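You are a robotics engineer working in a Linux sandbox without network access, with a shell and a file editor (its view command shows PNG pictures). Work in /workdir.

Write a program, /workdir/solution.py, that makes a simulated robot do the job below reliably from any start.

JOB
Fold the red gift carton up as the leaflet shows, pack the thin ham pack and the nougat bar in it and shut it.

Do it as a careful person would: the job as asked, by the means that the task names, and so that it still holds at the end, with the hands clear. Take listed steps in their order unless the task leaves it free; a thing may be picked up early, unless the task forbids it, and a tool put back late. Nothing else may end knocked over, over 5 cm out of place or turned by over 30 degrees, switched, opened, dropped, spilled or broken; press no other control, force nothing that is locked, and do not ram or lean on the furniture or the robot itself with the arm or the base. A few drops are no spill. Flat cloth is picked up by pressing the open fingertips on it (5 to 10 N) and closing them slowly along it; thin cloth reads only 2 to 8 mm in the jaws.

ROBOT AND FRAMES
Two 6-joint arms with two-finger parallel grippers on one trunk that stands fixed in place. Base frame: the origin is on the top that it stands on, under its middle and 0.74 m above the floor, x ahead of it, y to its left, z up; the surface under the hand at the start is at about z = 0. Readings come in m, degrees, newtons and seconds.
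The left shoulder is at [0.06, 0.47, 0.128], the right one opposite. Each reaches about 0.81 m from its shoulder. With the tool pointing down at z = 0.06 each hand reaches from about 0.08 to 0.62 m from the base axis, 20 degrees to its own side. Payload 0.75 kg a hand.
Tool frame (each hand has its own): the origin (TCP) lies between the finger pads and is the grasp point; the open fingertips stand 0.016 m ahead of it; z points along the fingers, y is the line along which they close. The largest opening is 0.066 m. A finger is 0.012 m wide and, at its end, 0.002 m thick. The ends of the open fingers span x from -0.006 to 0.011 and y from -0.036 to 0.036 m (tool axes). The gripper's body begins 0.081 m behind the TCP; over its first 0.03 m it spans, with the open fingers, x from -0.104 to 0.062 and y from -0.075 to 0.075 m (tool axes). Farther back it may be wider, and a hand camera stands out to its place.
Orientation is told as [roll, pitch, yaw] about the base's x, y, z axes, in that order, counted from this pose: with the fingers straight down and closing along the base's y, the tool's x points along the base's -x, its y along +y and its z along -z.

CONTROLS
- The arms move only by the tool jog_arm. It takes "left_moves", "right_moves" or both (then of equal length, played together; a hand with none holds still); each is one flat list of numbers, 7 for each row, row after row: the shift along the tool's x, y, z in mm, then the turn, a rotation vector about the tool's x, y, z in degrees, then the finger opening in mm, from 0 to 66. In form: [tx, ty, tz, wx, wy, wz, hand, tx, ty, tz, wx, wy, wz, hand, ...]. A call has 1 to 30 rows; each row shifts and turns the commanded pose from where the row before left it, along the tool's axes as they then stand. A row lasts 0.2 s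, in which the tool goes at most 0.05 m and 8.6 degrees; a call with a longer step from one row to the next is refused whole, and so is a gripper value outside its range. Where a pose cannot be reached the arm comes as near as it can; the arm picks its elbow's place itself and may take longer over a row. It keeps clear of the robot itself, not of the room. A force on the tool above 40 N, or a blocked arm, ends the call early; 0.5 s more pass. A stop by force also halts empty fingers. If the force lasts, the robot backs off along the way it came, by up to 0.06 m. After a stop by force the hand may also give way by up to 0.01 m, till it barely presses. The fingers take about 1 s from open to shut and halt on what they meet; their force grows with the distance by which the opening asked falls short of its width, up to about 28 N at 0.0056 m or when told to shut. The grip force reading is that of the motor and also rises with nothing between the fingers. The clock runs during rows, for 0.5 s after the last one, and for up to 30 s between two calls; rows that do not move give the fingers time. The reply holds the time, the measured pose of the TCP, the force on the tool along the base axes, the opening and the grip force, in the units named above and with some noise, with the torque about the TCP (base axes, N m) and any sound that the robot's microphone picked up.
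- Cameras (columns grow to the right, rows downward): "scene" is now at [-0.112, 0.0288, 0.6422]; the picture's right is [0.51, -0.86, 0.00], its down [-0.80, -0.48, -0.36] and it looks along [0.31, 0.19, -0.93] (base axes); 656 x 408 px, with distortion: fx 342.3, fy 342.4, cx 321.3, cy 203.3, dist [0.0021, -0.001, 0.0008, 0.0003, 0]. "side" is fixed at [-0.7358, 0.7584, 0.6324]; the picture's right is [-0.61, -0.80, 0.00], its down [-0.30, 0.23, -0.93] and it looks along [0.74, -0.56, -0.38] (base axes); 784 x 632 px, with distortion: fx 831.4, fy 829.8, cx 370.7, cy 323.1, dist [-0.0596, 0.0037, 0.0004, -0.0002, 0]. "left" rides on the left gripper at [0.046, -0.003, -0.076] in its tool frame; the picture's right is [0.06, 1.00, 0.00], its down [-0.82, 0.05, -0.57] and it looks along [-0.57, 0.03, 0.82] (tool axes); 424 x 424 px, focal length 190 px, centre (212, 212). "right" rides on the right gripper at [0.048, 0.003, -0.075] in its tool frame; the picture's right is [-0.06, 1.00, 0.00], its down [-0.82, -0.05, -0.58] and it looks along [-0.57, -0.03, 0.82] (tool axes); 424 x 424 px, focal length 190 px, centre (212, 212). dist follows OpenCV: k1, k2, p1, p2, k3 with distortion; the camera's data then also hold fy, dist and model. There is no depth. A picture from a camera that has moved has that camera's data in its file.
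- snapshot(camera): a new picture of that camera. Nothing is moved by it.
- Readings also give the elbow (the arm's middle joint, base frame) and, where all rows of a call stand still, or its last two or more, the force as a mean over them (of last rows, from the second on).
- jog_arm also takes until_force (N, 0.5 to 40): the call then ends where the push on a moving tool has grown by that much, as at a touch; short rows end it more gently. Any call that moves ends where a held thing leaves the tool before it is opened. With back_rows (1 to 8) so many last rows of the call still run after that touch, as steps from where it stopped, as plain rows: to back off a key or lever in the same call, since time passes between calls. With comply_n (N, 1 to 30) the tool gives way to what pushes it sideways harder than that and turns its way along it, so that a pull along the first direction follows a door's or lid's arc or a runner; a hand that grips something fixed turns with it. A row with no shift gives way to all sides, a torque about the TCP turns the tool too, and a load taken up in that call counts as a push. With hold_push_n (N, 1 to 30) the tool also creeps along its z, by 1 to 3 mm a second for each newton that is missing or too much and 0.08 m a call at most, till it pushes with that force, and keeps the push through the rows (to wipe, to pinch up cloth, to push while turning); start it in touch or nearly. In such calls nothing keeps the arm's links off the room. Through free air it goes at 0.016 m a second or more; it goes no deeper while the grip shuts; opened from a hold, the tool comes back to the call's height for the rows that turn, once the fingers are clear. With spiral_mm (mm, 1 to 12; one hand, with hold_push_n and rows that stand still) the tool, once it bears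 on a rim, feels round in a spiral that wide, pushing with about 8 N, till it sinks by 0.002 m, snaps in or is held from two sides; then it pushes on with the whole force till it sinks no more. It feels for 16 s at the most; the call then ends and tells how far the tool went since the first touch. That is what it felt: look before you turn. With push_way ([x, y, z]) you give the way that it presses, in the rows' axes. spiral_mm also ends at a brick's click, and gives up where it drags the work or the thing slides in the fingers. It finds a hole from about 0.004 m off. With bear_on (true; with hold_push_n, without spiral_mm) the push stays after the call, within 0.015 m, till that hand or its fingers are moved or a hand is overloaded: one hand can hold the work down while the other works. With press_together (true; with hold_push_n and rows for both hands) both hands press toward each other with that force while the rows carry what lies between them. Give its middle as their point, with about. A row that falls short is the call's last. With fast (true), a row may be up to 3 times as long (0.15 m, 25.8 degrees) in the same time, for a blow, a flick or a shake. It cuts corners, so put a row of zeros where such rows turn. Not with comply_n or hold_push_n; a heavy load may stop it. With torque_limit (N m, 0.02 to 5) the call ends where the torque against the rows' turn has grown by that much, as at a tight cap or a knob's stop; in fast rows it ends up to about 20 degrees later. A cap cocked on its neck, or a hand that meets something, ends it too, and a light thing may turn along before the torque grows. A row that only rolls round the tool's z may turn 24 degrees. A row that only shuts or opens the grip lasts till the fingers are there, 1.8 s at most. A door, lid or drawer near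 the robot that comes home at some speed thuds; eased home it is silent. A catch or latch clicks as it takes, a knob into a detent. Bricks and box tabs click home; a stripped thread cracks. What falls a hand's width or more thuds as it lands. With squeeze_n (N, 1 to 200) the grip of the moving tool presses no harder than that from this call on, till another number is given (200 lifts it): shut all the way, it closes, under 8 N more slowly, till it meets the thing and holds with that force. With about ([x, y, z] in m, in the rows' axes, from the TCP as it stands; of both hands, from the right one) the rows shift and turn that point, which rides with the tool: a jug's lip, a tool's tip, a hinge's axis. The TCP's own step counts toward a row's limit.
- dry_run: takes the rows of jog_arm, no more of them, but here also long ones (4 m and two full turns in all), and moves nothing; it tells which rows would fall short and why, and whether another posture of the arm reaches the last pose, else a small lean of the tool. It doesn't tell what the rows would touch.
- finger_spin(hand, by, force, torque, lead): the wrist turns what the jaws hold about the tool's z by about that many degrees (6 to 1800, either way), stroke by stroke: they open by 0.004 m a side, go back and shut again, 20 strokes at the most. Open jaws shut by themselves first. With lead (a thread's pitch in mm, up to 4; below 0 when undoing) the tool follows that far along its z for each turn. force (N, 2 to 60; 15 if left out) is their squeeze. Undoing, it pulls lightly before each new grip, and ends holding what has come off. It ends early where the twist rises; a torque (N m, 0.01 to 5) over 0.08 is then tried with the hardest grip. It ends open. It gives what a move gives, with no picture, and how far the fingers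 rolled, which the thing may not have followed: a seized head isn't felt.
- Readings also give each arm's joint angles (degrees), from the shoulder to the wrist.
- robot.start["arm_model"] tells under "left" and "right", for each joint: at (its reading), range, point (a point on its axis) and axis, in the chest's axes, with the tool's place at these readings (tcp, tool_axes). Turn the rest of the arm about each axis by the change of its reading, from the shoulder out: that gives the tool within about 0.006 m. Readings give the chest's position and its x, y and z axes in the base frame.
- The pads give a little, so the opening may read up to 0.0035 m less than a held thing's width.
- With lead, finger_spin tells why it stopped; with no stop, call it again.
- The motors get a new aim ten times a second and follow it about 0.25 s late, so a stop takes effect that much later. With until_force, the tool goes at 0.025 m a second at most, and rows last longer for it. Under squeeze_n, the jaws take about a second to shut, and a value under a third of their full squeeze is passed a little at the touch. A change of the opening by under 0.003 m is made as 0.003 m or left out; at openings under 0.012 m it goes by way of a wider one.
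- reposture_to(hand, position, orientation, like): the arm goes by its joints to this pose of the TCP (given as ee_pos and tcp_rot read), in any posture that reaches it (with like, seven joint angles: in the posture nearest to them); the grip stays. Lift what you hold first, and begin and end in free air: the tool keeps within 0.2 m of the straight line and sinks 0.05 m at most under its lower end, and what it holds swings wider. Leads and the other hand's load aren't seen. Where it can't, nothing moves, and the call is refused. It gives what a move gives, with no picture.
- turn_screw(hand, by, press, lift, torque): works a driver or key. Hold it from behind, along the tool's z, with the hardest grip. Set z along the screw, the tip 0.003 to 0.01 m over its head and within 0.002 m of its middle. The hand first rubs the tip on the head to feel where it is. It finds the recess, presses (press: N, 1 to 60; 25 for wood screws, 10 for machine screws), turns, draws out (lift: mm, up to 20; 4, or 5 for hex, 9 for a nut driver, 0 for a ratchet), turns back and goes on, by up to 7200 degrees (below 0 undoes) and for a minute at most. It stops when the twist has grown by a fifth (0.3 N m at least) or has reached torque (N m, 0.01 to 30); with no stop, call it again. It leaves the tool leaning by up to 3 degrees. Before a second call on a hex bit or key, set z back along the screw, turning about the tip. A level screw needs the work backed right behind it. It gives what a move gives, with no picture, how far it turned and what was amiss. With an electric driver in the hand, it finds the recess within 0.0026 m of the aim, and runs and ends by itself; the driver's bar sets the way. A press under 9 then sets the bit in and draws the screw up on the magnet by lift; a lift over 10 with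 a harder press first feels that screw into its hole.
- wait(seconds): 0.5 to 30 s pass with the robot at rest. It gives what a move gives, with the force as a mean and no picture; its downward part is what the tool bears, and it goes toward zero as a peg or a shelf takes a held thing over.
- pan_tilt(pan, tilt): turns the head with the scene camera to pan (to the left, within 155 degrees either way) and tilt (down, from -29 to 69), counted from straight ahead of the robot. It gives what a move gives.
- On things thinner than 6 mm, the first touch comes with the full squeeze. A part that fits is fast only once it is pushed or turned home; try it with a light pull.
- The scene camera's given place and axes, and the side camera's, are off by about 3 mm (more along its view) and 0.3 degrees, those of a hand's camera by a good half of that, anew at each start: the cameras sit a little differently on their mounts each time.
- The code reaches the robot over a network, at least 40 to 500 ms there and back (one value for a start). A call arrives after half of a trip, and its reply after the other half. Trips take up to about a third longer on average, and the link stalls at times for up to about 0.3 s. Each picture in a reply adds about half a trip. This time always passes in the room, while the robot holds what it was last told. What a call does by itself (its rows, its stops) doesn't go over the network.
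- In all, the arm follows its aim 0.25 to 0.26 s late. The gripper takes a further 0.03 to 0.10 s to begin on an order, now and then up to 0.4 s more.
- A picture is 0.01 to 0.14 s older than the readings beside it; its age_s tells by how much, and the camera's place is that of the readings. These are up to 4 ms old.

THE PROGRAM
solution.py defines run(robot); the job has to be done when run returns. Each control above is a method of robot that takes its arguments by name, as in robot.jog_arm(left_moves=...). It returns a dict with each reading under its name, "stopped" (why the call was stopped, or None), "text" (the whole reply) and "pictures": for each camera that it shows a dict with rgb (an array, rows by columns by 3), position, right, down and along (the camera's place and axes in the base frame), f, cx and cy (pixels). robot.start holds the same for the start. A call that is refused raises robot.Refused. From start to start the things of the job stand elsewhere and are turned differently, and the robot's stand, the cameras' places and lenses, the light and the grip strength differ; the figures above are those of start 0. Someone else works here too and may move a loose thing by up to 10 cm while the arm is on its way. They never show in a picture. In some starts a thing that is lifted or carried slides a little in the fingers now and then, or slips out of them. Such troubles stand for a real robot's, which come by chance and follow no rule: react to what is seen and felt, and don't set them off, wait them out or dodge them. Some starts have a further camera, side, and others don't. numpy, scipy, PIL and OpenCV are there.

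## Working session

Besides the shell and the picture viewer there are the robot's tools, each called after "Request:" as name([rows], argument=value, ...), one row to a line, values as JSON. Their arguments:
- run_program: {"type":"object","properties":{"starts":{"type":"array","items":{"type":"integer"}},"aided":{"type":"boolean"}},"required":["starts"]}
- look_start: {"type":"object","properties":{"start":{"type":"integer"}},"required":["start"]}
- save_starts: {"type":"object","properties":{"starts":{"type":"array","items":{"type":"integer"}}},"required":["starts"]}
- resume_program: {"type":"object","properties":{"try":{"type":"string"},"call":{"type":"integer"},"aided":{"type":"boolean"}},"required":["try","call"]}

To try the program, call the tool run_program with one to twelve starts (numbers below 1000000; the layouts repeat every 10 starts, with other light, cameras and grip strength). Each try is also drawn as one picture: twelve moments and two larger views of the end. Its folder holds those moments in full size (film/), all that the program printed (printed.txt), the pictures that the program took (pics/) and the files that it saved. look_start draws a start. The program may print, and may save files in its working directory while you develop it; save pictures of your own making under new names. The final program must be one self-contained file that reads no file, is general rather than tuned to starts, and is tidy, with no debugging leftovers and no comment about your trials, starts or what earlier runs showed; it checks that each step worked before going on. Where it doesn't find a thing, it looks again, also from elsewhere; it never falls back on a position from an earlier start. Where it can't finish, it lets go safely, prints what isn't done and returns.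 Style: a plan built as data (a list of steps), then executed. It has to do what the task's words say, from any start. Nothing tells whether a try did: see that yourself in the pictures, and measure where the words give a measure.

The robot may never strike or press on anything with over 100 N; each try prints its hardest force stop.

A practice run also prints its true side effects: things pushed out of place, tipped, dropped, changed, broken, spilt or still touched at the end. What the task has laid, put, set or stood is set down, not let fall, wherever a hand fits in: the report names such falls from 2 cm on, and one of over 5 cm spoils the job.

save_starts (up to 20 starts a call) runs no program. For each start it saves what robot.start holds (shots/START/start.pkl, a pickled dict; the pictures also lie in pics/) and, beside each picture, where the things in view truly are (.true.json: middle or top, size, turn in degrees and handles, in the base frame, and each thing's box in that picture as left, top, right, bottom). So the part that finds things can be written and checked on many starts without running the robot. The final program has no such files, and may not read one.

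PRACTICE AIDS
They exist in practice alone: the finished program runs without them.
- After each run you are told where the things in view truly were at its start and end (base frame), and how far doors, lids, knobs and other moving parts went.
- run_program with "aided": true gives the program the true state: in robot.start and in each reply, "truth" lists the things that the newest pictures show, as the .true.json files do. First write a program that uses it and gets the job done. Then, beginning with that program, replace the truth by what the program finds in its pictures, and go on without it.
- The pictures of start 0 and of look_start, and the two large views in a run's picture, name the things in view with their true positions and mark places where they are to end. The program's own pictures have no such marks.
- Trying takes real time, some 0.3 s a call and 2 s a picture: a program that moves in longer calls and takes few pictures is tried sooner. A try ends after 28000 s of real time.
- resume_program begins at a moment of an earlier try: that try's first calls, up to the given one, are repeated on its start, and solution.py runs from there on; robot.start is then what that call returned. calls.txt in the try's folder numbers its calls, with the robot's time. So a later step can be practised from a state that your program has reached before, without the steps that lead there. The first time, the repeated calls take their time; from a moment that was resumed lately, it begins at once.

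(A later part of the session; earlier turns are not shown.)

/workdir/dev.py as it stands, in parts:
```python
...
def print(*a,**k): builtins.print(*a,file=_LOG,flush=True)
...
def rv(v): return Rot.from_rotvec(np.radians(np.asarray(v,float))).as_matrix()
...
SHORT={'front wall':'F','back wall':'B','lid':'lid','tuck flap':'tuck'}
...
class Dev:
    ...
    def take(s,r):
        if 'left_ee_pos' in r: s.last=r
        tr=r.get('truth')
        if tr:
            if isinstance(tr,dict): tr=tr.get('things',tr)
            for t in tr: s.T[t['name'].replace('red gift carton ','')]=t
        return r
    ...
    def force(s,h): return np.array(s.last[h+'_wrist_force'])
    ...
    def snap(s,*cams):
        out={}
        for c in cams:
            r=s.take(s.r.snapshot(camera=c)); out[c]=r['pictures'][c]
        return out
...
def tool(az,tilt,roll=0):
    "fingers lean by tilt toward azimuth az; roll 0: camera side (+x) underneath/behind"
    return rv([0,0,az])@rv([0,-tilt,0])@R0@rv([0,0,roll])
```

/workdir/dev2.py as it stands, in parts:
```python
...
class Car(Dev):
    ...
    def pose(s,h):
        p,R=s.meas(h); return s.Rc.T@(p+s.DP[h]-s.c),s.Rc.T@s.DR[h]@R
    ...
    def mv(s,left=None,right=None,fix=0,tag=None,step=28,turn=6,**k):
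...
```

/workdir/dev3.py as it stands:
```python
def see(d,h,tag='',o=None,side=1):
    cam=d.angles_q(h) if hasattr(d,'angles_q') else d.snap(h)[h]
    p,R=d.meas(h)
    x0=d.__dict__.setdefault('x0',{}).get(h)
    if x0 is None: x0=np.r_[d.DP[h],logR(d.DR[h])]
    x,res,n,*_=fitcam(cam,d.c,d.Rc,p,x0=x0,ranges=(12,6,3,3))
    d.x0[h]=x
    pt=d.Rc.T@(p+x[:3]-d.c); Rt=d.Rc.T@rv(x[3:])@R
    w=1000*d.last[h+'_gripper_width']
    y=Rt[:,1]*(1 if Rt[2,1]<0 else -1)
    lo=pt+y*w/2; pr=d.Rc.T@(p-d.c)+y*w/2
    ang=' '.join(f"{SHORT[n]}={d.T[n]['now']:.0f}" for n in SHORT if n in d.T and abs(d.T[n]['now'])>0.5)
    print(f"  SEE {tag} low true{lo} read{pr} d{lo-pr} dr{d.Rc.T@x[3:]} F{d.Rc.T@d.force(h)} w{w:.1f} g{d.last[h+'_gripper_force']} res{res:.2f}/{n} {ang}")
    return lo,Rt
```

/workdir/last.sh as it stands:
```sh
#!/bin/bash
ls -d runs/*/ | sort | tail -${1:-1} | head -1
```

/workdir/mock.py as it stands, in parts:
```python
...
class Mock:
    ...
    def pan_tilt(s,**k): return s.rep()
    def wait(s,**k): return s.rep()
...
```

```bash
cd /workdir
cat >> dev3.py <<'EOF'
def st(d,h,tag='',cam=True):
    if cam: d.snap(h)
    p,R=d.pose(h); w=1000*d.last[h+'_gripper_width']; y=R[:,1]*(1 if R[2,1]<0 else -1)
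    ang=' '.join(f"{SHORT[n]}={d.T[n]['now']:.1f}" for n in SHORT if n in d.T and abs(d.T[n]['now'])>0.15)
    c=d.T['red gift carton']
    print(f"  {tag} t={d.last['time_s']} low{p+y*w/2} F{d.Rc.T@d.force(h)} w{w:.1f} {ang} c{d.Rc.T@(np.array(c['centre'])*1000-d.c)} {c['yaw']} {c['tilt']}")
EOF
cat > e8.py <<'EOF'
def run(robot):
    d=Car(robot); d.take(robot.pan_tilt(pan=0,tilt=58)); d.verb=False
    L=tool(0,40); o=50; Y=20
    d.mv(left=[([-60,Y,120],L,0)],right=[([205,Y,120],tool(180,10,90),o)])
    d.mv(left=[([-50,Y,20],)],fix=2)
    d.mv(left=[([-50,Y,7],),dict(F=[3,0,-25],n=3)],tag='press')
    for lean,push,flat in ((0,8,0),(10,8,1),(25,8,1),(25,8,0),(40,6,0),(10,4,1),(-8,8,1)):
        print('== lean',lean,'push',push,'flat',flat)
        R=tool(180,lean,90)
        def lw(p,**k):
            y=R[:,1]*(1 if (R[0,1]>0) else -1)
            return dict(p=np.asarray(p,float)-y*o/2,R=R,o=o,**k)
        d.mv(right=[lw([215,Y,50],F=[0,0,0])])
        if flat:
            d.mv(right=[lw([190,Y,30]),lw([190,Y,4]),dict(F=[0,0,-6],n=3),dict(F=[0,0,0],n=1),lw([190,Y,20]),lw([210,Y,20])])
        d.mv(right=[lw([206,Y,15])],fix=1)
        d.mv(right=[lw([206,Y,2]),dict(F=[0,0,-5],n=2)]); st(d,'right','down')
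        d.mv(right=[lw([197,Y,2],F=[-push-3,0,-5],n=5)]); st(d,'right','push')
        d.mv(right=[lw([197,Y,4],F=[-push,0,0],n=1),lw([195,Y,22],F=[-push,0,1],n=2)]); 
        for i in range(4): st(d,'right','up')
        d.mv(right=[dict(F=[0,0,0],n=1),lw([215,Y,22])]); st(d,'right','rel')
EOF
./mk.sh kin.py dev.py dev2.py vis0.py dev3.py e8.py; python3 mock.py
```

```text
mock ok 106 calls 77 s
```

Request:
run_program(starts=[0], aided=true)

```text
start 0: the program ran to its end; ended at 103 s after 107 calls; force stops 0; side effects: gift is still touched; picture: runs/019_start0/film.png
truly, at the start (base frame, m): red gift carton middle [0.316, 0.006, 0.002], turned -80.0 degrees; thin ham pack middle [0.217, 0.285, 0.009], turned -9.0 degrees; red gift carton inside top [0.32, 0.006, 0.003], turned -80.0 degrees; nougat bar middle [0.104, -0.055, 0.008], turned 67.0 degrees; red gift carton right outer wall middle [0.336, -0.105, 0.002], turned to -0.0 degrees (shut 90.0, open 0.0); red gift carton right wall top middle [0.341, -0.135, 0.002], turned to -0.0 degrees (shut 90.0, open 0.0); red gift carton right inner wall middle [0.346, -0.163, 0.002], turned to -0.0 degrees (shut 90.0, open 0.0); red gift carton right back ear middle [0.401, -0.082, 0.002], turned to 0.0 degrees (shut 90.0, open 0.0); red gift carton right front ear middle [0.267, -0.106, 0.002], turned to -0.0 degrees (shut 90.0, open 0.0); red gift carton back wall middle [0.385, 0.018, 0.002], turned to -0.0 degrees (shut 90.0, open 0.0); red gift carton front wall middle [0.247, -0.007, 0.002], turned to 0.0 degrees (shut 90.0, open 0.0); gift box leaflet middle [0.626, 0.24, 0.133], turned -75.0 degrees; red gift carton right lid wing middle [0.469, -0.062, 0.002], turned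 to 0.0 degrees (shut 90.0, open 0.0); red gift carton lid middle [0.452, 0.03, 0.002], turned to -0.0 degrees (shut 90.0, open 0.0); red gift carton left inner wall middle [0.286, 0.174, 0.002], turned to -0.0 degrees (shut 90.0, open 0.0); red gift carton left lid wing middle [0.435, 0.122, 0.002], turned to 0.0 degrees (shut 90.0, open 0.0)
truly, at the end (base frame, m): red gift carton middle [0.316, 0.006, 0.002], turned -80.0 degrees; thin ham pack middle [0.217, 0.285, 0.009], turned -9.0 degrees; red gift carton inside top [0.32, 0.007, 0.003], turned -80.0 degrees; nougat bar middle [0.104, -0.055, 0.008], turned 67.0 degrees; red gift carton right inner wall middle [0.347, -0.163, 0.002], turned to 1.2 degrees (shut 90.0, open 0.0); red gift carton right wall top middle [0.341, -0.134, 0.002], turned to -0.1 degrees (shut 90.0, open 0.0); red gift carton left outer wall middle [0.296, 0.117, 0.002], turned to 0.1 degrees (shut 90.0, open 0.0); red gift carton left back ear middle [0.365, 0.118, 0.002], turned to 0.1 degrees (shut 90.0, open 0.0); red gift carton back wall middle [0.385, 0.019, 0.002], turned to 0.1 degrees (shut 90.0, open 0.0); red gift carton right outer wall middle [0.336, -0.105, 0.002], turned to 0.0 degrees (shut 90.0, open 0.0); red gift carton left wall top middle [0.29, 0.146, 0.002], turned to -0.0 degrees (shut 90.0, open 0.0); red gift carton left front ear middle [0.23, 0.093, 0.002], turned to 0.0 degrees (shut 90.0, open 0.0); red gift carton right back ear middle [0.401, -0.081, 0.002], turned to 0.0 degrees (shut 90.0, open 0.0); red gift carton front wall middle [0.247, -0.007, 0.002], turned to 0.0 degrees (shut 90.0, open 0.0); red gift carton left inner wall middle [0.285, 0.175, 0.002], turned to -0.0 degrees (shut 90.0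, open 0.0); red gift carton left lid wing middle [0.435, 0.123, 0.002], turned to 0.0 degrees (shut 90.0, open 0.0)
truly, parts that move: red gift carton right outer wall turns from 90 (shut) to 0 (open) degrees: -0 at the start, -0.1 to 9.5 on the way, 0 at the end; red gift carton right wall top turns from 90 (shut) to 0 (open) degrees: -0 at the start, -0.6 to 7.6 on the way, -0.1 at the end; red gift carton right inner wall turns from 90 (shut) to 0 (open) degrees: -0 at the start, -0 to 7.4 on the way, 1.2 at the end; red gift carton right back ear turns from 90 (shut) to 0 (open) degrees: 0 at the start, 0 to 0 on the way, 0 at the end; red gift carton right front ear turns from 90 (shut) to 0 (open) degrees: -0 at the start, -0 to -0 on the way, -0 at the end; red gift carton back wall turns from 90 (shut) to 0 (open) degrees: -0 at the start, -0 to 0.1 on the way, 0.1 at the end; red gift carton front wall turns from 90 (shut) to 0 (open) degrees: 0 at the start, 0 to 0 on the way, 0 at the end; red gift carton right lid wing turns from 90 (shut) to 0 (open) degrees: 0 at the start, 0 to 0 on the way, 0 at the end
```

```bash
cd /workdir; cat $(./last.sh)log.txt | cut -c1-200
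```

```text
press t=9.5 | l tg[-50.  20.   7.] e[-0.8 -1.8  0.6] F[ 4.2  1.6 21.5]
== lean 0 push 8 flat 0
  down t=14.5 low[155.7  19.7   4.8] F[ 2.9 -1.4 16.6] w49.4 Rt=-0.3 Ri=0.5 c[0. 0. 2.] -80.0 0
  push t=16.7 low[196.3  21.    4.5] F[14.4 -6.1 11.1] w49.8 Rt=-0.2 Ri=0.8 c[0. 0. 2.] -80.0 0
  up t=18.5 low[179.7  13.1  20. ] F[ 0.4  0.5 -2.5] w50.2 Ri=0.7 c[0. 0. 2.] -80.0 0
  up t=18.5 low[179.7  13.1  20. ] F[ 0.4  0.5 -2.5] w50.2 Ri=0.7 c[0. 0. 2.] -80.0 0
  up t=18.5 low[179.7  13.1  20. ] F[ 0.4  0.5 -2.5] w50.2 Ri=0.7 c[0. 0. 2.] -80.0 0
  up t=18.5 low[179.7  13.1  20. ] F[ 0.4  0.5 -2.5] w50.2 Ri=0.7 c[0. 0. 2.] -80.0 0
  rel t=21.2 low[165.3  17.7  19.4] F[-2.5  3.2 -0.8] w50.2 Ri=0.7 c[0. 0. 2.] -80.0 0
== lean 10 push 8 flat 1
  down t=28.6 low[207.   20.1   1.8] F[ 0.2 -0.2 11.2] w49.8 Rt=-0.3 Ri=0.2 c[0. 0. 2.] -80.0 0
  push t=30.8 low[195.9  19.1   1.7] F[10.8 -6.   7.8] w51.3 Rt=-0.3 c[0. 0. 2.] -80.0 0
  up t=32.6 low[193.8  19.4  20.2] F[ 6.  -2.  -1.6] w50.9 Ro=2.9 Rt=7.1 Ri=6.9 c[0. 0. 2.] -80.0 0
  up t=32.6 low[193.8  19.4  20.2] F[ 6.  -2.  -1.6] w50.9 Ro=2.9 Rt=7.2 Ri=7.0 c[0. 0. 2.] -80.0 0
  up t=32.6 low[193.8  19.4  20.2] F[ 6.  -2.  -1.6] w50.9 Ro=2.8 Rt=7.4 Ri=7.2 c[0. 0. 2.] -80.0 0
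  up t=32.6 low[193.8  19.4  20.2] F[ 6.  -2.  -1.6] w50.9 Ro=2.6 Rt=7.6 Ri=7.4 c[0. 0. 2.] -80.0 0
  rel t=35.3 low[216.4  21.9  19.5] F[-2.8  3.5 -1.6] w50.2 Ro=0.3 Ri=0.2 c[0. 0. 2.] -80.0 0
== lean 25 push 8 flat 1
  down t=43.0 low[205.9  20.7   1.8] F[1.7 0.7 8.4] w49.8  c[0. 0. 2.] -80.0 0
  push t=45.1 low[194.9  19.1   2.1] F[11.6 -5.5  6.1] w51.3  c[0. 0. 2.] -80.0 0
  up t=46.9 low[182.   17.3  24.7] F[ 0.2 -0.2 -3. ] w50.2 Ro=0.3 Rt=0.5 Ri=0.6 c[0. 0. 2.] -80.0 0
  up t=46.9 low[182.   17.3  24.7] F[ 0.2 -0.2 -3. ] w50.2 Ro=0.3 Rt=0.5 Ri=0.6 c[0. 0. 2.] -80.0 0
  up t=46.9 low[182.   17.3  24.7] F[ 0.2 -0.2 -3. ] w50.2 Ro=0.3 Rt=0.5 Ri=0.6 c[0. 0. 2.] -80.0 0
  up t=46.9 low[182.   17.3  24.7] F[ 0.2 -0.2 -3. ] w50.2 Ro=0.3 Rt=0.5 Ri=0.6 c[0. 0. 2.] -80.0 0
  rel t=49.6 low[215.9  22.7  21.5] F[-1.5  4.3 -1.4] w50.2 Ro=0.3 Rt=0.5 Ri=0.6 c[0. 0. 2.] -80.0 0
== lean 25 push 8 flat 0
  down t=54.4 low[205.3  20.3   2. ] F[ 4.6 -1.3 14.3] w49.8 Ro=0.3 Rt=0.5 Ri=0.6 c[0. 0. 2.] -80.0 0
  push t=56.5 low[194.5  21.7   2. ] F[10.5 -4.2  9.1] w50.5 Ro=0.3 Rt=0.5 Ri=0.6 c[0. 0. 2.] -80.0 0
  up t=58.4 low[189.1  21.4  21.1] F[ 3.3  0.8 -2.1] w50.5 Ro=9.1 Rt=7.3 Ri=6.6 c[0. 0. 2.] -80.0 0
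  up t=58.4 low[189.1  21.4  21.1] F[ 3.3  0.8 -2.1] w50.5 Ro=9.2 Rt=7.3 Ri=6.6 c[0. 0. 2.] -80.0 0
  up t=58.4 low[189.1  21.4  21.1] F[ 3.3  0.8 -2.1] w50.5 Ro=9.3 Rt=7.3 Ri=6.6 c[0. 0. 2.] -80.0 0
  up t=58.4 low[189.1  21.4  21.1] F[ 3.3  0.8 -2.1] w50.5 Ro=9.5 Rt=7.3 Ri=6.6 c[0. 0. 2.] -80.0 0
  rel t=61.1 low[214.7  21.7  16.4] F[-1.7  3.2 -2. ] w50.2 Rt=0.6 Ri=0.7 c[0. 0. 2.] -80.0 0
== lean 40 push 6 flat 0
  down t=66.7 low[207.4  20.5   2.4] F[-0.  -0.8  8.6] w49.0 Rt=0.6 Ri=0.7 c[0. 0. 2.] -80.0 0
  push t=68.8 low[194.1  19.8   2.6] F[ 4.8 -2.7  5.4] w50.2 Rt=0.6 Ri=0.7 c[0. 0. 2.] -80.0 0
  up t=70.6 low[186.4  17.6  24.8] F[ 0.2 -1.3 -2.7] w50.2 Rt=0.7 Ri=0.8 c[0. 0. 2.] -80.0 0
  up t=70.6 low[186.4  17.6  24.8] F[ 0.2 -1.3 -2.7] w50.2 Rt=0.7 Ri=0.8 c[0. 0. 2.] -80.0 0
  up t=70.6 low[186.4  17.6  24.8] F[ 0.2 -1.3 -2.7] w50.2 Rt=0.7 Ri=0.8 c[0. 0. 2.] -80.0 0
  up t=70.6 low[186.4  17.6  24.8] F[ 0.2 -1.3 -2.7] w50.2 Rt=0.7 Ri=0.8 c[0. 0. 2.] -80.0 0
  rel t=73.3 low[216.9  22.   22.7] F[-1.8  2.5 -2.5] w50.2 Rt=0.7 Ri=0.8 c[0. 0. 2.] -80.0 0
== lean 10 push 4 flat 1
  down t=81.5 low[205.7  21.3   1.7] F[ 0.3  1.4 11.7] w49.8  c[0. 0. 2.] -80.0 0
  push t=83.6 low[195.5  19.9   2. ] F[ 6.7 -3.7  6.2] w50.5  c[0. 0. 2.] -80.0 0
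  up t=85.3 low[193.8  20.3  21.6] F[ 2.4  0.6 -2.6] w50.5 Ro=6.2 Rt=4.6 Ri=4.0 c[0. 0. 2.] -80.0 0
  up t=85.3 low[193.8  20.3  21.6] F[ 2.4  0.6 -2.6] w50.5 Ro=6.2 Rt=4.6 Ri=4.1 c[0. 0. 2.] -80.0 0
  up t=85.3 low[193.8  20.3  21.6] F[ 2.4  0.6 -2.6] w50.5 Ro=6.2 Rt=4.7 Ri=4.2 c[0. 0. 2.] -80.0 0
  up t=85.3 low[193.8  20.3  21.6] F[ 2.4  0.6 -2.6] w50.5 Ro=6.2 Rt=4.7 Ri=4.2 c[0. 0. 2.] -80.0 0
  rel t=88.0 low[215.4  21.9  20. ] F[-3.2  5.3 -1.8] w50.2 Rt=0.5 Ri=0.7 c[0. 0. 2.] -80.0 0
== lean -8 push 8 flat 1
  down t=95.7 low[155.3  20.2   5.3] F[ 2.6 -3.  22.4] w48.6 Rt=-0.6 Ri=0.7 c[0. 0. 2.] -80.0 0
  push t=97.8 low[146.2  22.4   5.5] F[12.4 -4.9 18.7] w47.5 Rt=-0.5 Ri=1.2 c[0. 0. 2.] -80.0 0
  up t=99.6 low[128.3  11.4  14.5] F[ 0.1 -1.3 -2.7] w50.2 Ri=1.2 c[0. 0. 2.] -80.0 0
  up t=99.6 low[128.3  11.4  14.5] F[ 0.1 -1.3 -2.7] w50.2 Ri=1.2 c[0. 0. 2.] -80.0 0
  up t=99.6 low[128.3  11.4  14.5] F[ 0.1 -1.3 -2.7] w50.2 Ri=1.2 c[0. 0. 2.] -80.0 0
  up t=99.6 low[128.3  11.4  14.5] F[ 0.1 -1.3 -2.7] w50.2 Ri=1.2 c[0. 0. 2.] -80.0 0
  rel t=102.4 low[165.   19.3  12.3] F[-3.3  3.  -1.7] w50.2 Ri=1.2 c[0. 0. 2.] -80.0 0
```

```bash
cd /workdir; cat > e9.py <<'EOF'
def run(robot):
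    d=Car(robot); d.take(robot.pan_tilt(pan=0,tilt=58)); d.verb=False
    L=tool(0,55); o=40; X=45
    def RR(lean): return rv([lean,0,0])@tool(180,0)
    d.mv(left=[([X-100,20,120],L,0)],right=[([X,-110,100],RR(10),o)])
    d.mv(left=[([X-30,20,20],)],fix=2)
    d.mv(left=[([X-30,20,7],),dict(F=[0,-3,-25],n=3)],tag='press')
    def lw(p,lean=10,**k):
        R=RR(lean); y=R[:,1]*(1 if R[1,1]<0 else -1)
        return dict(p=np.asarray(p,float)-y*o/2,R=R,o=o,**k)
    def P(a,r=53,f=0,**k):
        t=np.radians(a); return lw([X,-43.5-r*np.cos(t),2+r*np.sin(t)],F=[0,f*np.cos(t),-f*np.sin(t)],**k)
    for push in (9,13,6):
        d.mv(right=[lw([X,-106,15],F=[0,0,0])],fix=1)
        d.mv(right=[lw([X,-106,2]),dict(F=[0,0,-5],n=2)]); st(d,'right','down')
        d.mv(right=[lw([X,-96,2],F=[0,push+3,-5],n=5)]); st(d,'right','push')
        d.mv(right=[P(2,52,push,n=1),P(8,52,push,n=1),P(15,52,push,n=1)]); st(d,'right','up'); st(d,'right','up')
        if d.T['front wall']['now']>8: break
    else: return
    for a in (25,35,45,55):
        d.mv(right=[P(a,52,push,n=2)]); st(d,'right',str(a))
    d.mv(right=[P(60,44,0,n=4)]); st(d,'right','under')
    if d.T['front wall']['now']<20: return
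    for top in (60,90,110,130):
        d.mv(right=[P(a,44) for a in range(55,top+1,5)]); st(d,'right',f'held {top}'); d.snap('side')
        d.mv(right=[P(a,44) for a in range(top,20,-10)]); st(d,'right','released')
        if top in (90,130): d.take(robot.wait(seconds=20)); st(d,'right','waited')
EOF
./mk.sh kin.py dev.py dev2.py vis0.py dev3.py e9.py; python3 mock.py
```

```text
mock ok 32 calls 27 s
```

Request:
run_program(starts=[0], aided=true)

```text
start 0: the program ran to its end; ended at 35 s after 32 calls; force stops 0; side effects: gift is still touched; picture: runs/020_start0/film.png
truly, at the start (base frame, m): red gift carton middle [0.316, 0.006, 0.002], turned -80.0 degrees; thin ham pack middle [0.217, 0.285, 0.009], turned -9.0 degrees; red gift carton inside top [0.32, 0.006, 0.003], turned -80.0 degrees; nougat bar middle [0.104, -0.055, 0.008], turned 67.0 degrees; red gift carton right outer wall middle [0.336, -0.105, 0.002], turned to -0.0 degrees (shut 90.0, open 0.0); red gift carton right wall top middle [0.341, -0.135, 0.002], turned to -0.0 degrees (shut 90.0, open 0.0); red gift carton right inner wall middle [0.346, -0.163, 0.002], turned to -0.0 degrees (shut 90.0, open 0.0); red gift carton right back ear middle [0.401, -0.082, 0.002], turned to 0.0 degrees (shut 90.0, open 0.0); red gift carton right front ear middle [0.267, -0.106, 0.002], turned to -0.0 degrees (shut 90.0, open 0.0); red gift carton back wall middle [0.385, 0.018, 0.002], turned to -0.0 degrees (shut 90.0, open 0.0); red gift carton front wall middle [0.247, -0.007, 0.002], turned to 0.0 degrees (shut 90.0, open 0.0); gift box leaflet middle [0.626, 0.24, 0.133], turned -75.0 degrees; red gift carton right lid wing middle [0.469, -0.062, 0.002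], turned to 0.0 degrees (shut 90.0, open 0.0); red gift carton lid middle [0.452, 0.03, 0.002], turned to -0.0 degrees (shut 90.0, open 0.0); red gift carton left inner wall middle [0.286, 0.174, 0.002], turned to -0.0 degrees (shut 90.0, open 0.0); red gift carton left lid wing middle [0.435, 0.122, 0.002], turned to 0.0 degrees (shut 90.0, open 0.0)
truly, at the end (base frame, m): red gift carton middle [0.317, 0.005, 0.002], turned -79.0 degrees; thin ham pack middle [0.217, 0.285, 0.009], turned -9.0 degrees; red gift carton inside top [0.321, 0.006, 0.003], turned -79.0 degrees; nougat bar middle [0.104, -0.055, 0.008], turned 67.0 degrees; red gift carton front wall middle [0.249, -0.008, 0.002], turned to 0.8 degrees (shut 90.0, open 0.0); red gift carton back wall middle [0.386, 0.019, 0.002], turned to 0.0 degrees (shut 90.0, open 0.0); red gift carton right front ear middle [0.269, -0.106, 0.002], turned to 0.0 degrees (shut 90.0, open 0.0); red gift carton right outer wall middle [0.338, -0.105, 0.002], turned to 0.0 degrees (shut 90.0, open 0.0); red gift carton right back ear middle [0.403, -0.081, 0.002], turned to 0.0 degrees (shut 90.0, open 0.0); red gift carton right wall top middle [0.344, -0.134, 0.002], turned to -0.0 degrees (shut 90.0, open 0.0); red gift carton lid middle [0.453, 0.031, 0.002], turned to -0.0 degrees (shut 90.0, open 0.0); red gift carton left back ear middle [0.365, 0.117, 0.002], turned to 0.0 degrees (shut 90.0, open 0.0); red gift carton left outer wall middle [0.296, 0.116, 0.002], turned to 0.0 degrees (shut 90.0, open 0.0); red gift carton left front ear middle [0.231, 0.092, 0.002], turned to 0.0 degrees (shut 90.0, open 0.0); red gift carton right inner wall middle [0.349, -0.163, 0.002], turned to -0.0 degrees (shut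 90.0, open 0.0); red gift carton right lid wing middle [0.47, -0.06, 0.002], turned to -0.0 degrees (shut 90.0, open 0.0)
truly, parts that move: red gift carton right outer wall turns from 90 (shut) to 0 (open) degrees: -0 at the start, -0 to -0 on the way, 0 at the end; red gift carton right wall top turns from 90 (shut) to 0 (open) degrees: -0 at the start, -0 to -0 on the way, -0 at the end; red gift carton right inner wall turns from 90 (shut) to 0 (open) degrees: -0 at the start, -0 to -0 on the way, -0 at the end; red gift carton right back ear turns from 90 (shut) to 0 (open) degrees: 0 at the start, 0 to 0 on the way, 0 at the end; red gift carton right front ear turns from 90 (shut) to 0 (open) degrees: -0 at the start, -0 to -0 on the way, 0 at the end; red gift carton back wall turns from 90 (shut) to 0 (open) degrees: -0 at the start, -0 to -0 on the way, 0 at the end; red gift carton front wall turns from 90 (shut) to 0 (open) degrees: 0 at the start, 0 to 7.7 on the way, 0.8 at the end; red gift carton right lid wing turns from 90 (shut) to 0 (open) degrees: 0 at the start, 0 to 0 on the way, -0 at the end
```

```bash
cd /workdir; cat $(./last.sh)log.txt | cut -c1-200
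```

```text
press t=10.2 | l tg[15. 20.  7.] e[ 1.7 -9.3 -2.8] F[ 1.2  0.5 25. ]
  down t=14.1 low[  46.4 -105.1    2.8] F[-1.8 -1.  14.1] w39.9  c[0. 0. 2.] -80.0 0
  push t=16.3 low[ 48.1 -92.2   2.9] F[  3.8 -10.6   6.9] w41.4  c[0. 0. 2.] -80.0 0
  up t=18.0 low[ 48.2 -91.8   9.2] F[-1.1 -4.9 -4.6] w41.0 F=7.1 c[0. 0. 2.] -80.0 0
  up t=18.0 low[ 48.2 -91.8   9.2] F[-1.1 -4.9 -4.6] w41.0 F=7.3 c[0. 0. 2.] -80.0 0
  down t=22.3 low[  44.3 -106.6    2.7] F[ 0.6 -0.2  7.7] w39.9  c[0. 0. 2.] -80.0 0
  push t=24.5 low[ 46.5 -91.9   2.9] F[  1.6 -13.    5.6] w42.2  c[0. 0. 2.] -80.0 0
  up t=26.4 low[ 47.4 -90.5   9.9] F[-0.7 -8.8 -3.7] w41.4 F=7.6 c[1.2 0.8 2. ] -79.0 0
  up t=26.4 low[ 47.4 -90.5   9.9] F[-0.7 -8.8 -3.7] w41.4 F=7.7 c[1.2 0.8 2. ] -79.0 0
  down t=30.6 low[  45.5 -107.8    2.7] F[ 1.2 -0.2  6.8] w39.9  c[1.2 0.8 2. ] -79.0 0
  push t=32.8 low[ 48.4 -90.8   2.8] F[ 4.5 -5.6  1.1] w40.7  c[1.2 0.8 2. ] -79.0 0
  up t=34.5 low[ 50.4 -83.4  16.9] F[-0.  -1.2 -1.9] w39.9 F=0.8 c[1.2 0.8 2. ] -79.0 0
  up t=34.5 low[ 50.4 -83.4  16.9] F[-0.  -1.2 -1.9] w39.9 F=0.8 c[1.2 0.8 2. ] -79.0 0
```

```bash
cd /workdir; python3 - <<'EOF'
s=open('e9.py').read()
s=s.replace("['now']>8","['now']>4").replace("-43.5-r*np.cos(t)","-40-r*np.cos(t)").replace("[X,-96,2]","[X,-93,2]")
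s=s.replace("F=[0,f*np.cos(t),-f*np.sin(t)]","F=[0,f*np.cos(t)+g*np.sin(t),-f*np.sin(t)+g*np.cos(t)]").replace("t=np.radians(a);","t=np.radians(a); g=min(5,a/4)*(f>0);")
s=s.replace("for a in (25,35,45,55)","for a in (20,25,30,35,45,55)")
open('e9.py','w').write(s)
EOF
./mk.sh kin.py dev.py dev2.py vis0.py dev3.py e9.py; python3 mock.py
```

```text
MOCK FAIL [('run', 'd.mv(right=[lw([X,-106,15],F=[0,0,0])],fix=1)'), ('mv', 'r=s.go(**A,**k)')] AssertionError(('right', array([-9.1, 50.8, -0.2, -2.7,  0.4, -1.7, 40. ])))
```

Request:
run_program(starts=[0], aided=true)

```text
start 0: the program ran to its end; ended at 31 s after 29 calls; force stops 0; side effects: gift is still touched; picture: runs/021_start0/film.png
truly, at the start (base frame, m): red gift carton middle [0.316, 0.006, 0.002], turned -80.0 degrees; thin ham pack middle [0.217, 0.285, 0.009], turned -9.0 degrees; red gift carton inside top [0.32, 0.006, 0.003], turned -80.0 degrees; nougat bar middle [0.104, -0.055, 0.008], turned 67.0 degrees; red gift carton right outer wall middle [0.336, -0.105, 0.002], turned to -0.0 degrees (shut 90.0, open 0.0); red gift carton right wall top middle [0.341, -0.135, 0.002], turned to -0.0 degrees (shut 90.0, open 0.0); red gift carton right inner wall middle [0.346, -0.163, 0.002], turned to -0.0 degrees (shut 90.0, open 0.0); red gift carton right back ear middle [0.401, -0.082, 0.002], turned to 0.0 degrees (shut 90.0, open 0.0); red gift carton right front ear middle [0.267, -0.106, 0.002], turned to -0.0 degrees (shut 90.0, open 0.0); red gift carton back wall middle [0.385, 0.018, 0.002], turned to -0.0 degrees (shut 90.0, open 0.0); red gift carton front wall middle [0.247, -0.007, 0.002], turned to 0.0 degrees (shut 90.0, open 0.0); gift box leaflet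 middle [0.626, 0.24, 0.133], turned -75.0 degrees; red gift carton right lid wing middle [0.469, -0.062, 0.002], turned to 0.0 degrees (shut 90.0, open 0.0); red gift carton lid middle [0.452, 0.03, 0.002], turned to -0.0 degrees (shut 90.0, open 0.0); red gift carton left inner wall middle [0.286, 0.174, 0.002], turned to -0.0 degrees (shut 90.0, open 0.0); red gift carton left lid wing middle [0.435, 0.122, 0.002], turned to 0.0 degrees (shut 90.0, open 0.0)
truly, at the end (base frame, m): red gift carton middle [0.316, 0.006, 0.002], turned -80.0 degrees; thin ham pack middle [0.217, 0.285, 0.009], turned -9.0 degrees; red gift carton inside top [0.32, 0.006, 0.003], turned -80.0 degrees; nougat bar middle [0.104, -0.055, 0.008], turned 67.0 degrees; red gift carton back wall middle [0.385, 0.018, 0.002], turned to 0.0 degrees (shut 90.0, open 0.0); red gift carton front wall middle [0.248, -0.007, 0.002], turned to -0.0 degrees (shut 90.0, open 0.0); red gift carton right front ear middle [0.267, -0.106, 0.002], turned to 0.0 degrees (shut 90.0, open 0.0); red gift carton right outer wall middle [0.336, -0.105, 0.002], turned to 0.0 degrees (shut 90.0, open 0.0); red gift carton right back ear middle [0.402, -0.081, 0.002], turned to 0.1 degrees (shut 90.0, open 0.0); red gift carton lid middle [0.452, 0.03, 0.002], turned to -0.0 degrees (shut 90.0, open 0.0); red gift carton left back ear middle [0.365, 0.117, 0.002], turned to 0.0 degrees (shut 90.0, open 0.0); red gift carton right wall top middle [0.342, -0.134, 0.002], turned to -0.0 degrees (shut 90.0, open 0.0); red gift carton left outer wall middle [0.296, 0.116, 0.002], turned to 0.0 degrees (shut 90.0, open 0.0); red gift carton left front ear middle [0.231, 0.093, 0.002], turned to 0.0 degrees (shut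 90.0, open 0.0); red gift carton right lid wing middle [0.469, -0.061, 0.002], turned to -0.0 degrees (shut 90.0, open 0.0); red gift carton right inner wall middle [0.347, -0.163, 0.002], turned to -0.0 degrees (shut 90.0, open 0.0)
truly, parts that move: red gift carton right outer wall turns from 90 (shut) to 0 (open) degrees: -0 at the start, -0 to -0 on the way, 0 at the end; red gift carton right wall top turns from 90 (shut) to 0 (open) degrees: -0 at the start, -0 to -0 on the way, -0 at the end; red gift carton right inner wall turns from 90 (shut) to 0 (open) degrees: -0 at the start, -0 to -0 on the way, -0 at the end; red gift carton right back ear turns from 90 (shut) to 0 (open) degrees: 0 at the start, 0 to 0.1 on the way, 0.1 at the end; red gift carton right front ear turns from 90 (shut) to 0 (open) degrees: -0 at the start, -0 to -0 on the way, 0 at the end; red gift carton back wall turns from 90 (shut) to 0 (open) degrees: -0 at the start, -0 to 0.1 on the way, 0 at the end; red gift carton front wall turns from 90 (shut) to 0 (open) degrees: 0 at the start, 0 to 11.7 on the way, -0 at the end; red gift carton right lid wing turns from 90 (shut) to 0 (open) degrees: 0 at the start, 0 to 0 on the way, -0 at the end
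```

```bash
cd /workdir; cat $(./last.sh)log.txt | cut -c1-200
```

```text
press t=11.0 | l tg[15. 20.  7.] e[-3.3 -0.9 -2.9] F[ 0.3 -0.1 24. ]
  down t=14.9 low[  45.  -104.8    2.7] F[ 2.3 -2.  16.8] w40.3  c[0. 0. 2.] -80.0 0
  push t=17.1 low[ 44.2 -92.2   2.9] F[  6.2 -12.4   9. ] w41.4  c[0. 0. 2.] -80.0 0
  up t=18.9 low[ 44.4 -91.7   9.1] F[ 0.1 -8.3 -4.5] w41.4 F=7.0 c[0. 0. 2.] -80.0 0
  up t=18.9 low[ 44.4 -91.7   9.1] F[ 0.1 -8.3 -4.5] w41.4 F=7.1 c[0. 0. 2.] -80.0 0
  20 t=20.8 low[ 44.6 -90.8  13.3] F[ 2.1 -9.6 -4.2] w41.4 F=11.7 c[0. 0. 2.] -80.0 0
  25 t=22.4 low[ 52.  -69.1  23.1] F[ 0.3  0.8 -1.7] w39.9  c[0. 0. 2.] -80.0 0
  30 t=23.9 low[ 51.8 -64.6  26.2] F[ 0.6 -0.4 -2.4] w39.9  c[0. 0. 2.] -80.0 0
  35 t=25.4 low[ 52.4 -62.6  30. ] F[ 0.9 -1.5 -3.1] w39.9  c[0. 0. 2.] -80.0 0
  45 t=27.0 low[ 53.  -59.4  33.7] F[-0.7 -1.3 -3. ] w39.9  c[0. 0. 2.] -80.0 0
  55 t=28.5 low[ 53.3 -54.1  39.7] F[ 4.3 -3.4 -0.2] w39.9  c[0. 0. 2.] -80.0 0
  under t=30.4 low[ 46.6 -56.8  38.4] F[ 4.5 -3.3  0. ] w39.9  c[0. 0. 2.] -80.0 0
```

```bash
cd /workdir
cat > e10.py <<'EOF'
def run(robot):
    d=Car(robot); d.take(robot.pan_tilt(pan=0,tilt=58)); d.verb=False
    L=tool(0,50); o=60; Y=20
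    d.mv(left=[([-100,Y,120],L,0)],right=[([205,Y,120],tool(180,10,90),o)])
    d.mv(left=[([-50,Y,20],)],fix=2)
    d.mv(left=[([-50,Y,7],),dict(F=[3,0,-22],n=3)],tag='press')
    def lw(p,lean=10,**k):
        R=tool(180,lean,90); y=R[:,1]*(1 if (R[0,1]>0) else -1)
        return dict(p=np.asarray(p,float)-y*o/2,R=R,o=o,**k)
    push=6
    d.mv(right=[lw([206,Y,15])],fix=1)
    d.mv(right=[lw([206,Y,2]),dict(F=[0,0,-5],n=2)]); st(d,'right','down')
    d.mv(right=[lw([197,Y,2],F=[-push-3,0,-5],n=5)]); st(d,'right','push')
    d.mv(right=[lw([197,Y,4],F=[-push,0,0],n=1),lw([195,Y,22],F=[-push,0,1],n=2)]); st(d,'right','up')
    for x,z,lean in ((190,32,12),(182,40,16),(172,45,20),(160,45,25)):
        d.mv(right=[lw([x,Y,z],lean,F=[-push,0,0],n=3)]); st(d,'right','up')
    d.snap('side')
    if d.T['right inner wall']['now']<5: return
    d.mv(right=[lw([145,Y,38],20,F=[0,0,0],n=4)]); st(d,'right','in')
    def P(a,r=42,lean=15): t=np.radians(a); return lw([85.6+r*np.cos(t)+2,Y,2+r*np.sin(t)],lean)
    for top in (45,60,90,110,130):
        d.mv(right=[P(a) for a in range(35,top+1,10)]+[P(top)]); st(d,'right',f'held {top}'); d.snap('side')
        d.mv(right=[P(a) for a in range(top,20,-10)]+[P(20)]); st(d,'right','released')
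        if top in (90,130): d.take(robot.wait(seconds=20)); st(d,'right','waited')
EOF
./mk.sh kin.py dev.py dev2.py vis0.py dev3.py e10.py; python3 mock.py
```

```text
mock ok 23 calls 21 s
```

Request:
run_program(starts=[0], aided=true)

```text
start 0: the program ran to its end; ended at 99 s after 54 calls; force stops 0; side effects: gift is still touched; gift right inner is still touched; picture: runs/022_start0/film.png
truly, at the start (base frame, m): red gift carton middle [0.316, 0.006, 0.002], turned -80.0 degrees; thin ham pack middle [0.217, 0.285, 0.009], turned -9.0 degrees; red gift carton inside top [0.32, 0.006, 0.003], turned -80.0 degrees; nougat bar middle [0.104, -0.055, 0.008], turned 67.0 degrees; red gift carton right outer wall middle [0.336, -0.105, 0.002], turned to -0.0 degrees (shut 90.0, open 0.0); red gift carton right wall top middle [0.341, -0.135, 0.002], turned to -0.0 degrees (shut 90.0, open 0.0); red gift carton right inner wall middle [0.346, -0.163, 0.002], turned to -0.0 degrees (shut 90.0, open 0.0); red gift carton right back ear middle [0.401, -0.082, 0.002], turned to 0.0 degrees (shut 90.0, open 0.0); red gift carton right front ear middle [0.267, -0.106, 0.002], turned to -0.0 degrees (shut 90.0, open 0.0); red gift carton back wall middle [0.385, 0.018, 0.002], turned to -0.0 degrees (shut 90.0, open 0.0); red gift carton front wall middle [0.247, -0.007, 0.002], turned to 0.0 degrees (shut 90.0, open 0.0); gift box leaflet middle [0.626, 0.24, 0.133], turned -75.0 degrees; red gift carton right lid wing middle [0.469, -0.062, 0.002], turned to 0.0 degrees (shut 90.0, open 0.0); red gift carton lid middle [0.452, 0.03, 0.002], turned to -0.0 degrees (shut 90.0, open 0.0); red gift carton left inner wall middle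 [0.286, 0.174, 0.002], turned to -0.0 degrees (shut 90.0, open 0.0); red gift carton left lid wing middle [0.435, 0.122, 0.002], turned to 0.0 degrees (shut 90.0, open 0.0)
truly, at the end (base frame, m): red gift carton middle [0.316, 0.006, 0.002], turned -80.0 degrees; thin ham pack middle [0.217, 0.285, 0.009], turned -9.0 degrees; red gift carton inside top [0.32, 0.007, 0.003], turned -80.0 degrees; nougat bar middle [0.104, -0.055, 0.008], turned 67.0 degrees; red gift carton right outer wall middle [0.336, -0.105, 0.002], turned to -0.0 degrees (shut 90.0, open 0.0); red gift carton right wall top middle [0.341, -0.134, 0.002], turned to 3.0 degrees (shut 90.0, open 0.0); red gift carton right inner wall middle [0.344, -0.148, 0.025], turned to 63.0 degrees (shut 90.0, open 0.0); red gift carton right back ear middle [0.401, -0.081, 0.002], turned to 0.0 degrees (shut 90.0, open 0.0); red gift carton left back ear middle [0.365, 0.117, 0.002], turned to 0.1 degrees (shut 90.0, open 0.0); red gift carton left outer wall middle [0.296, 0.117, 0.002], turned to 0.1 degrees (shut 90.0, open 0.0); red gift carton back wall middle [0.385, 0.018, 0.002], turned to 0.1 degrees (shut 90.0, open 0.0); red gift carton left wall top middle [0.291, 0.146, 0.002], turned to -0.0 degrees (shut 90.0, open 0.0); red gift carton right front ear middle [0.267, -0.106, 0.002], turned to -0.0 degrees (shut 90.0, open 0.0); red gift carton left front ear middle [0.231, 0.093, 0.002], turned to 0.0 degrees (shut 90.0, open 0.0); red gift carton front wall middle [0.247, -0.007, 0.002], turned to -0.0 degrees (shut 90.0, open 0.0); red gift carton left lid wing middle [0.435, 0.122, 0.002], turned to 0.0 degrees (shut 90.0, open 0.0)
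truly, parts that move: red gift carton right outer wall turns from 90 (shut) to 0 (open) degrees: -0 at the start, -0.1 to 3.8 on the way, -0 at the end; red gift carton right wall top turns from 90 (shut) to 0 (open) degrees: -0 at the start, -0 to 17.9 on the way, 3 at the end; red gift carton right inner wall turns from 90 (shut) to 0 (open) degrees: -0 at the start, -0 to 147.8 on the way, 63 at the end; red gift carton right back ear turns from 90 (shut) to 0 (open) degrees: 0 at the start, 0 to 0 on the way, 0 at the end; red gift carton right front ear turns from 90 (shut) to 0 (open) degrees: -0 at the start, -0 to -0 on the way, -0 at the end; red gift carton back wall turns from 90 (shut) to 0 (open) degrees: -0 at the start, -0 to 0.1 on the way, 0.1 at the end; red gift carton front wall turns from 90 (shut) to 0 (open) degrees: 0 at the start, 0 to 0 on the way, -0 at the end; red gift carton right lid wing turns from 90 (shut) to 0 (open) degrees: 0 at the start, 0 to 0 on the way, 0 at the end
```

```bash
cd /workdir; cat $(./last.sh)log.txt | cut -c1-200
```

```text
press t=10.8 | l tg[-50.  20.   7.] e[-2.9  0.4 -2.8] F[ 0.1 -1.  19.9]
  down t=14.7 low[205.6  20.5   1.8] F[ 2.   0.5 14.8] w60.0  c[0. 0. 2.] -80.0 0
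  push t=16.9 low[196.1  20.5   1.8] F[ 9.2 -3.9  9.6] w60.8  c[0. 0. 2.] -80.0 0
  up t=18.6 low[194.3  20.   17.9] F[ 5.3  0.1 -2.3] w60.8 Ro=3.5 Rt=5.3 Ri=4.9 c[0. 0. 2.] -80.0 0
  up t=20.4 low[190.2  20.4  29.3] F[ 5.6 -1.1 -0.5] w61.2 Ro=1.7 Rt=13.5 Ri=13.3 c[0. 0. 2.] -80.0 0
  up t=22.2 low[182.1  20.3  38.9] F[3.  2.8 2.1] w60.8 Rt=17.9 Ri=25.8 c[0. 0. 2.] -80.0 0
  up t=24.0 low[169.5  20.   48.2] F[3.4 1.7 6.1] w60.4 Rt=12.9 Ri=48.8 c[0. 0. 2.] -80.0 0
  up t=25.8 low[150.7  19.8  53.5] F[-0.2  0.5  6.5] w60.0 Rt=8.1 Ri=76.3 c[0. 0. 2.] -80.0 0
  in t=28.1 low[145.8  20.5  34.8] F[ 2.9 -4.   0.5] w60.0 Rt=8.6 Ri=81.5 c[0. 0. 2.] -80.0 0
  held 45 t=30.0 low[120.3  20.7  27.1] F[ 4.9 -3.9  0.8] w60.0 Ro=2.9 Rt=13.7 Ri=126.8 c[0. 0. 2.] -80.0 0
  released t=32.4 low[124.9  20.1  16.5] F[-1.6  1.   3.6] w60.0 Rt=10.1 Ri=140.7 c[0. 0. 2.] -80.0 0
  held 60 t=34.3 low[110.1  21.2  35.3] F[ 5.  -3.1  0.3] w60.0 Ro=3.8 Rt=10.5 Ri=129.6 c[0. 0. 2.] -80.0 0
  released t=36.9 low[126.5  19.7  13.4] F[-1.9  2.2  2.5] w59.7 Rt=9.2 Ri=147.8 c[0. 0. 2.] -80.0 0
  held 90 t=39.5 low[87.9 20.4 41.1] F[ 3.8 -3.1 -0.6] w60.0 Ro=0.9 Rt=4.9 Ri=80.4 c[0. 0. 2.] -80.0 0
  released t=42.7 low[127.2  19.2  14.3] F[-0.8  1.   0.5] w60.0 Rt=3.0 Ri=68.1 c[0. 0. 2.] -80.0 0
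  waited t=63.8 low[129.1  18.3  11.3] F[ 0.1 -1.1  1.1] w60.0 Rt=3.0 Ri=64.6 c[0. 0. 2.] -80.0 0
  held 110 t=66.8 low[73.1 20.2 39.6] F[ 3.3 -3.4 -0.6] w60.0 Rt=3.0 Ri=64.3 c[0. 0. 2.] -80.0 0
  released t=70.4 low[126.3  20.1  13.7] F[-1.3  0.8  0.5] w60.0 Rt=3.0 Ri=64.3 c[0. 0. 2.] -80.0 0
  held 130 t=73.7 low[60.  19.7 30.9] F[ 3.4 -3.2 -0.2] w60.0 Rt=3.0 Ri=64.3 c[0. 0. 2.] -80.0 0
  released t=77.7 low[129.2  17.8  12.8] F[-1.8  1.1  0.3] w60.0 Rt=3.0 Ri=64.3 c[0. 0. 2.] -80.0 0
  waited t=98.8 low[131.2  17.2  10.9] F[-0.6  0.4  0.2] w60.0 Rt=3.0 Ri=63.0 c[0. 0. 2.] -80.0 0
```

```bash
cd /workdir; python3 -c "import mujoco"
cat > e11.py <<'EOF'
def run(robot):
    d=Car(robot); d.take(robot.pan_tilt(pan=0,tilt=58)); d.verb=False
    L=tool(-25,58); o=40; X=45
    def RR(lean): return rv([lean,0,0])@tool(180,0)
    d.mv(left=[([X-100,60,120],L,0)],right=[([X,-110,100],RR(10),o)])
    d.mv(left=[([X-30,28,20],)],fix=2)
    d.mv(left=[([X-30,28,7],),dict(F=[0,-5,-27],n=3)],tag='press')
    def lw(p,lean=10,**k):
        R=RR(lean); y=R[:,1]*(1 if R[1,1]<0 else -1)
        return dict(p=np.asarray(p,float)-y*o/2,R=R,o=o,**k)
    def P(a,r=53,f=0,**k):
        t=np.radians(a); g=min(4,a/4)*(f>0); return lw([X,-40-r*np.cos(t),2+r*np.sin(t)],F=[0,f*np.cos(t)+g*np.sin(t),-f*np.sin(t)+g*np.cos(t)],**k)
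    push=15
    d.mv(right=[lw([X,-104,15],F=[0,0,0])],fix=1)
    d.mv(right=[lw([X,-104,2]),dict(F=[0,0,-5],n=2)]); st(d,'right','down')
    d.mv(right=[lw([X,-93,2],F=[0,push+2,-5],n=5)]); st(d,'right','push')
    d.mv(right=[P(2,52,push,n=1),P(8,52,push,n=1),P(15,52,push,n=1)]); st(d,'right','up')
    for a in (20,25,30,35,45,55):
        d.mv(right=[P(a,52,push-max(0,a-30)/5,n=2)]); st(d,'right',str(a))
    d.mv(right=[P(60,44,0,n=4)]); st(d,'right','under')
    if d.T['front wall']['now']<20: return
    def rel(n=(0,5,15)):
        d.mv(right=[lw([X,-70,75]),lw([X,-110,70])]); 
        for t in n:
            if t: d.take(robot.wait(seconds=t))
            st(d,'right','free')
    d.mv(right=[P(a,44) for a in range(60,91,10)]); st(d,'right','held 90'); 
    d.mv(right=[P(a,44) for a in range(80,10,-10)]+[lw([X,-110,20]),lw([X,-110,60])]);
    for t in (0,5,15):
        if t: d.take(robot.wait(seconds=t))
        st(d,'right','free')
    o=0
    for top,hold in ((130,0),(170,0),(170,0),(170,10),(180,30)):
        d.mv(right=[lw([X,-110,50],20),P(15,62,lean=20)])
        d.mv(right=[P(a,42,lean=20) for a in range(20,top+1,10)]+([dict(F=[0,0,-10],n=2)] if top==180 else [])); st(d,'right',f'held {top} {hold}'); d.snap('side')
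        if hold: d.take(robot.wait(seconds=hold))
        d.mv(right=[dict(F=[0,0,0],n=1)]+[P(a,42,lean=20) for a in range(top,15,-15)]+[P(15,62,lean=20)])
        for t in (0,3,7,20):
            if t: d.take(robot.wait(seconds=t))
            st(d,'right','free')
EOF
./mk.sh kin.py dev.py dev2.py vis0.py dev3.py e11.py; sed -i 's/s.start\[.truth.\]=list(T.values())/[t.update(now=50) for t in T.values() if "now" in t]; &/' mock.py; python3 mock.py
```

```text
mock ok 98 calls 72 s
```

```bash
cd /workdir; python3 -c "import mujoco; print(mujoco.__version__)"; python3 -m pip list 2>/dev/null | head -60; which gcc g++ cc clang
```

```text
3.10.0which: no gcc in (/usr/local/sbin:/usr/local/bin:/usr/sbin:/usr/bin:/sbin:/bin)
which: no g++ in (/usr/local/sbin:/usr/local/bin:/usr/sbin:/usr/bin:/sbin:/bin)
which: no cc in (/usr/local/sbin:/usr/local/bin:/usr/sbin:/usr/bin:/sbin:/bin)
which: no clang in (/usr/local/sbin:/usr/local/bin:/usr/sbin:/usr/bin:/sbin:/bin)
```

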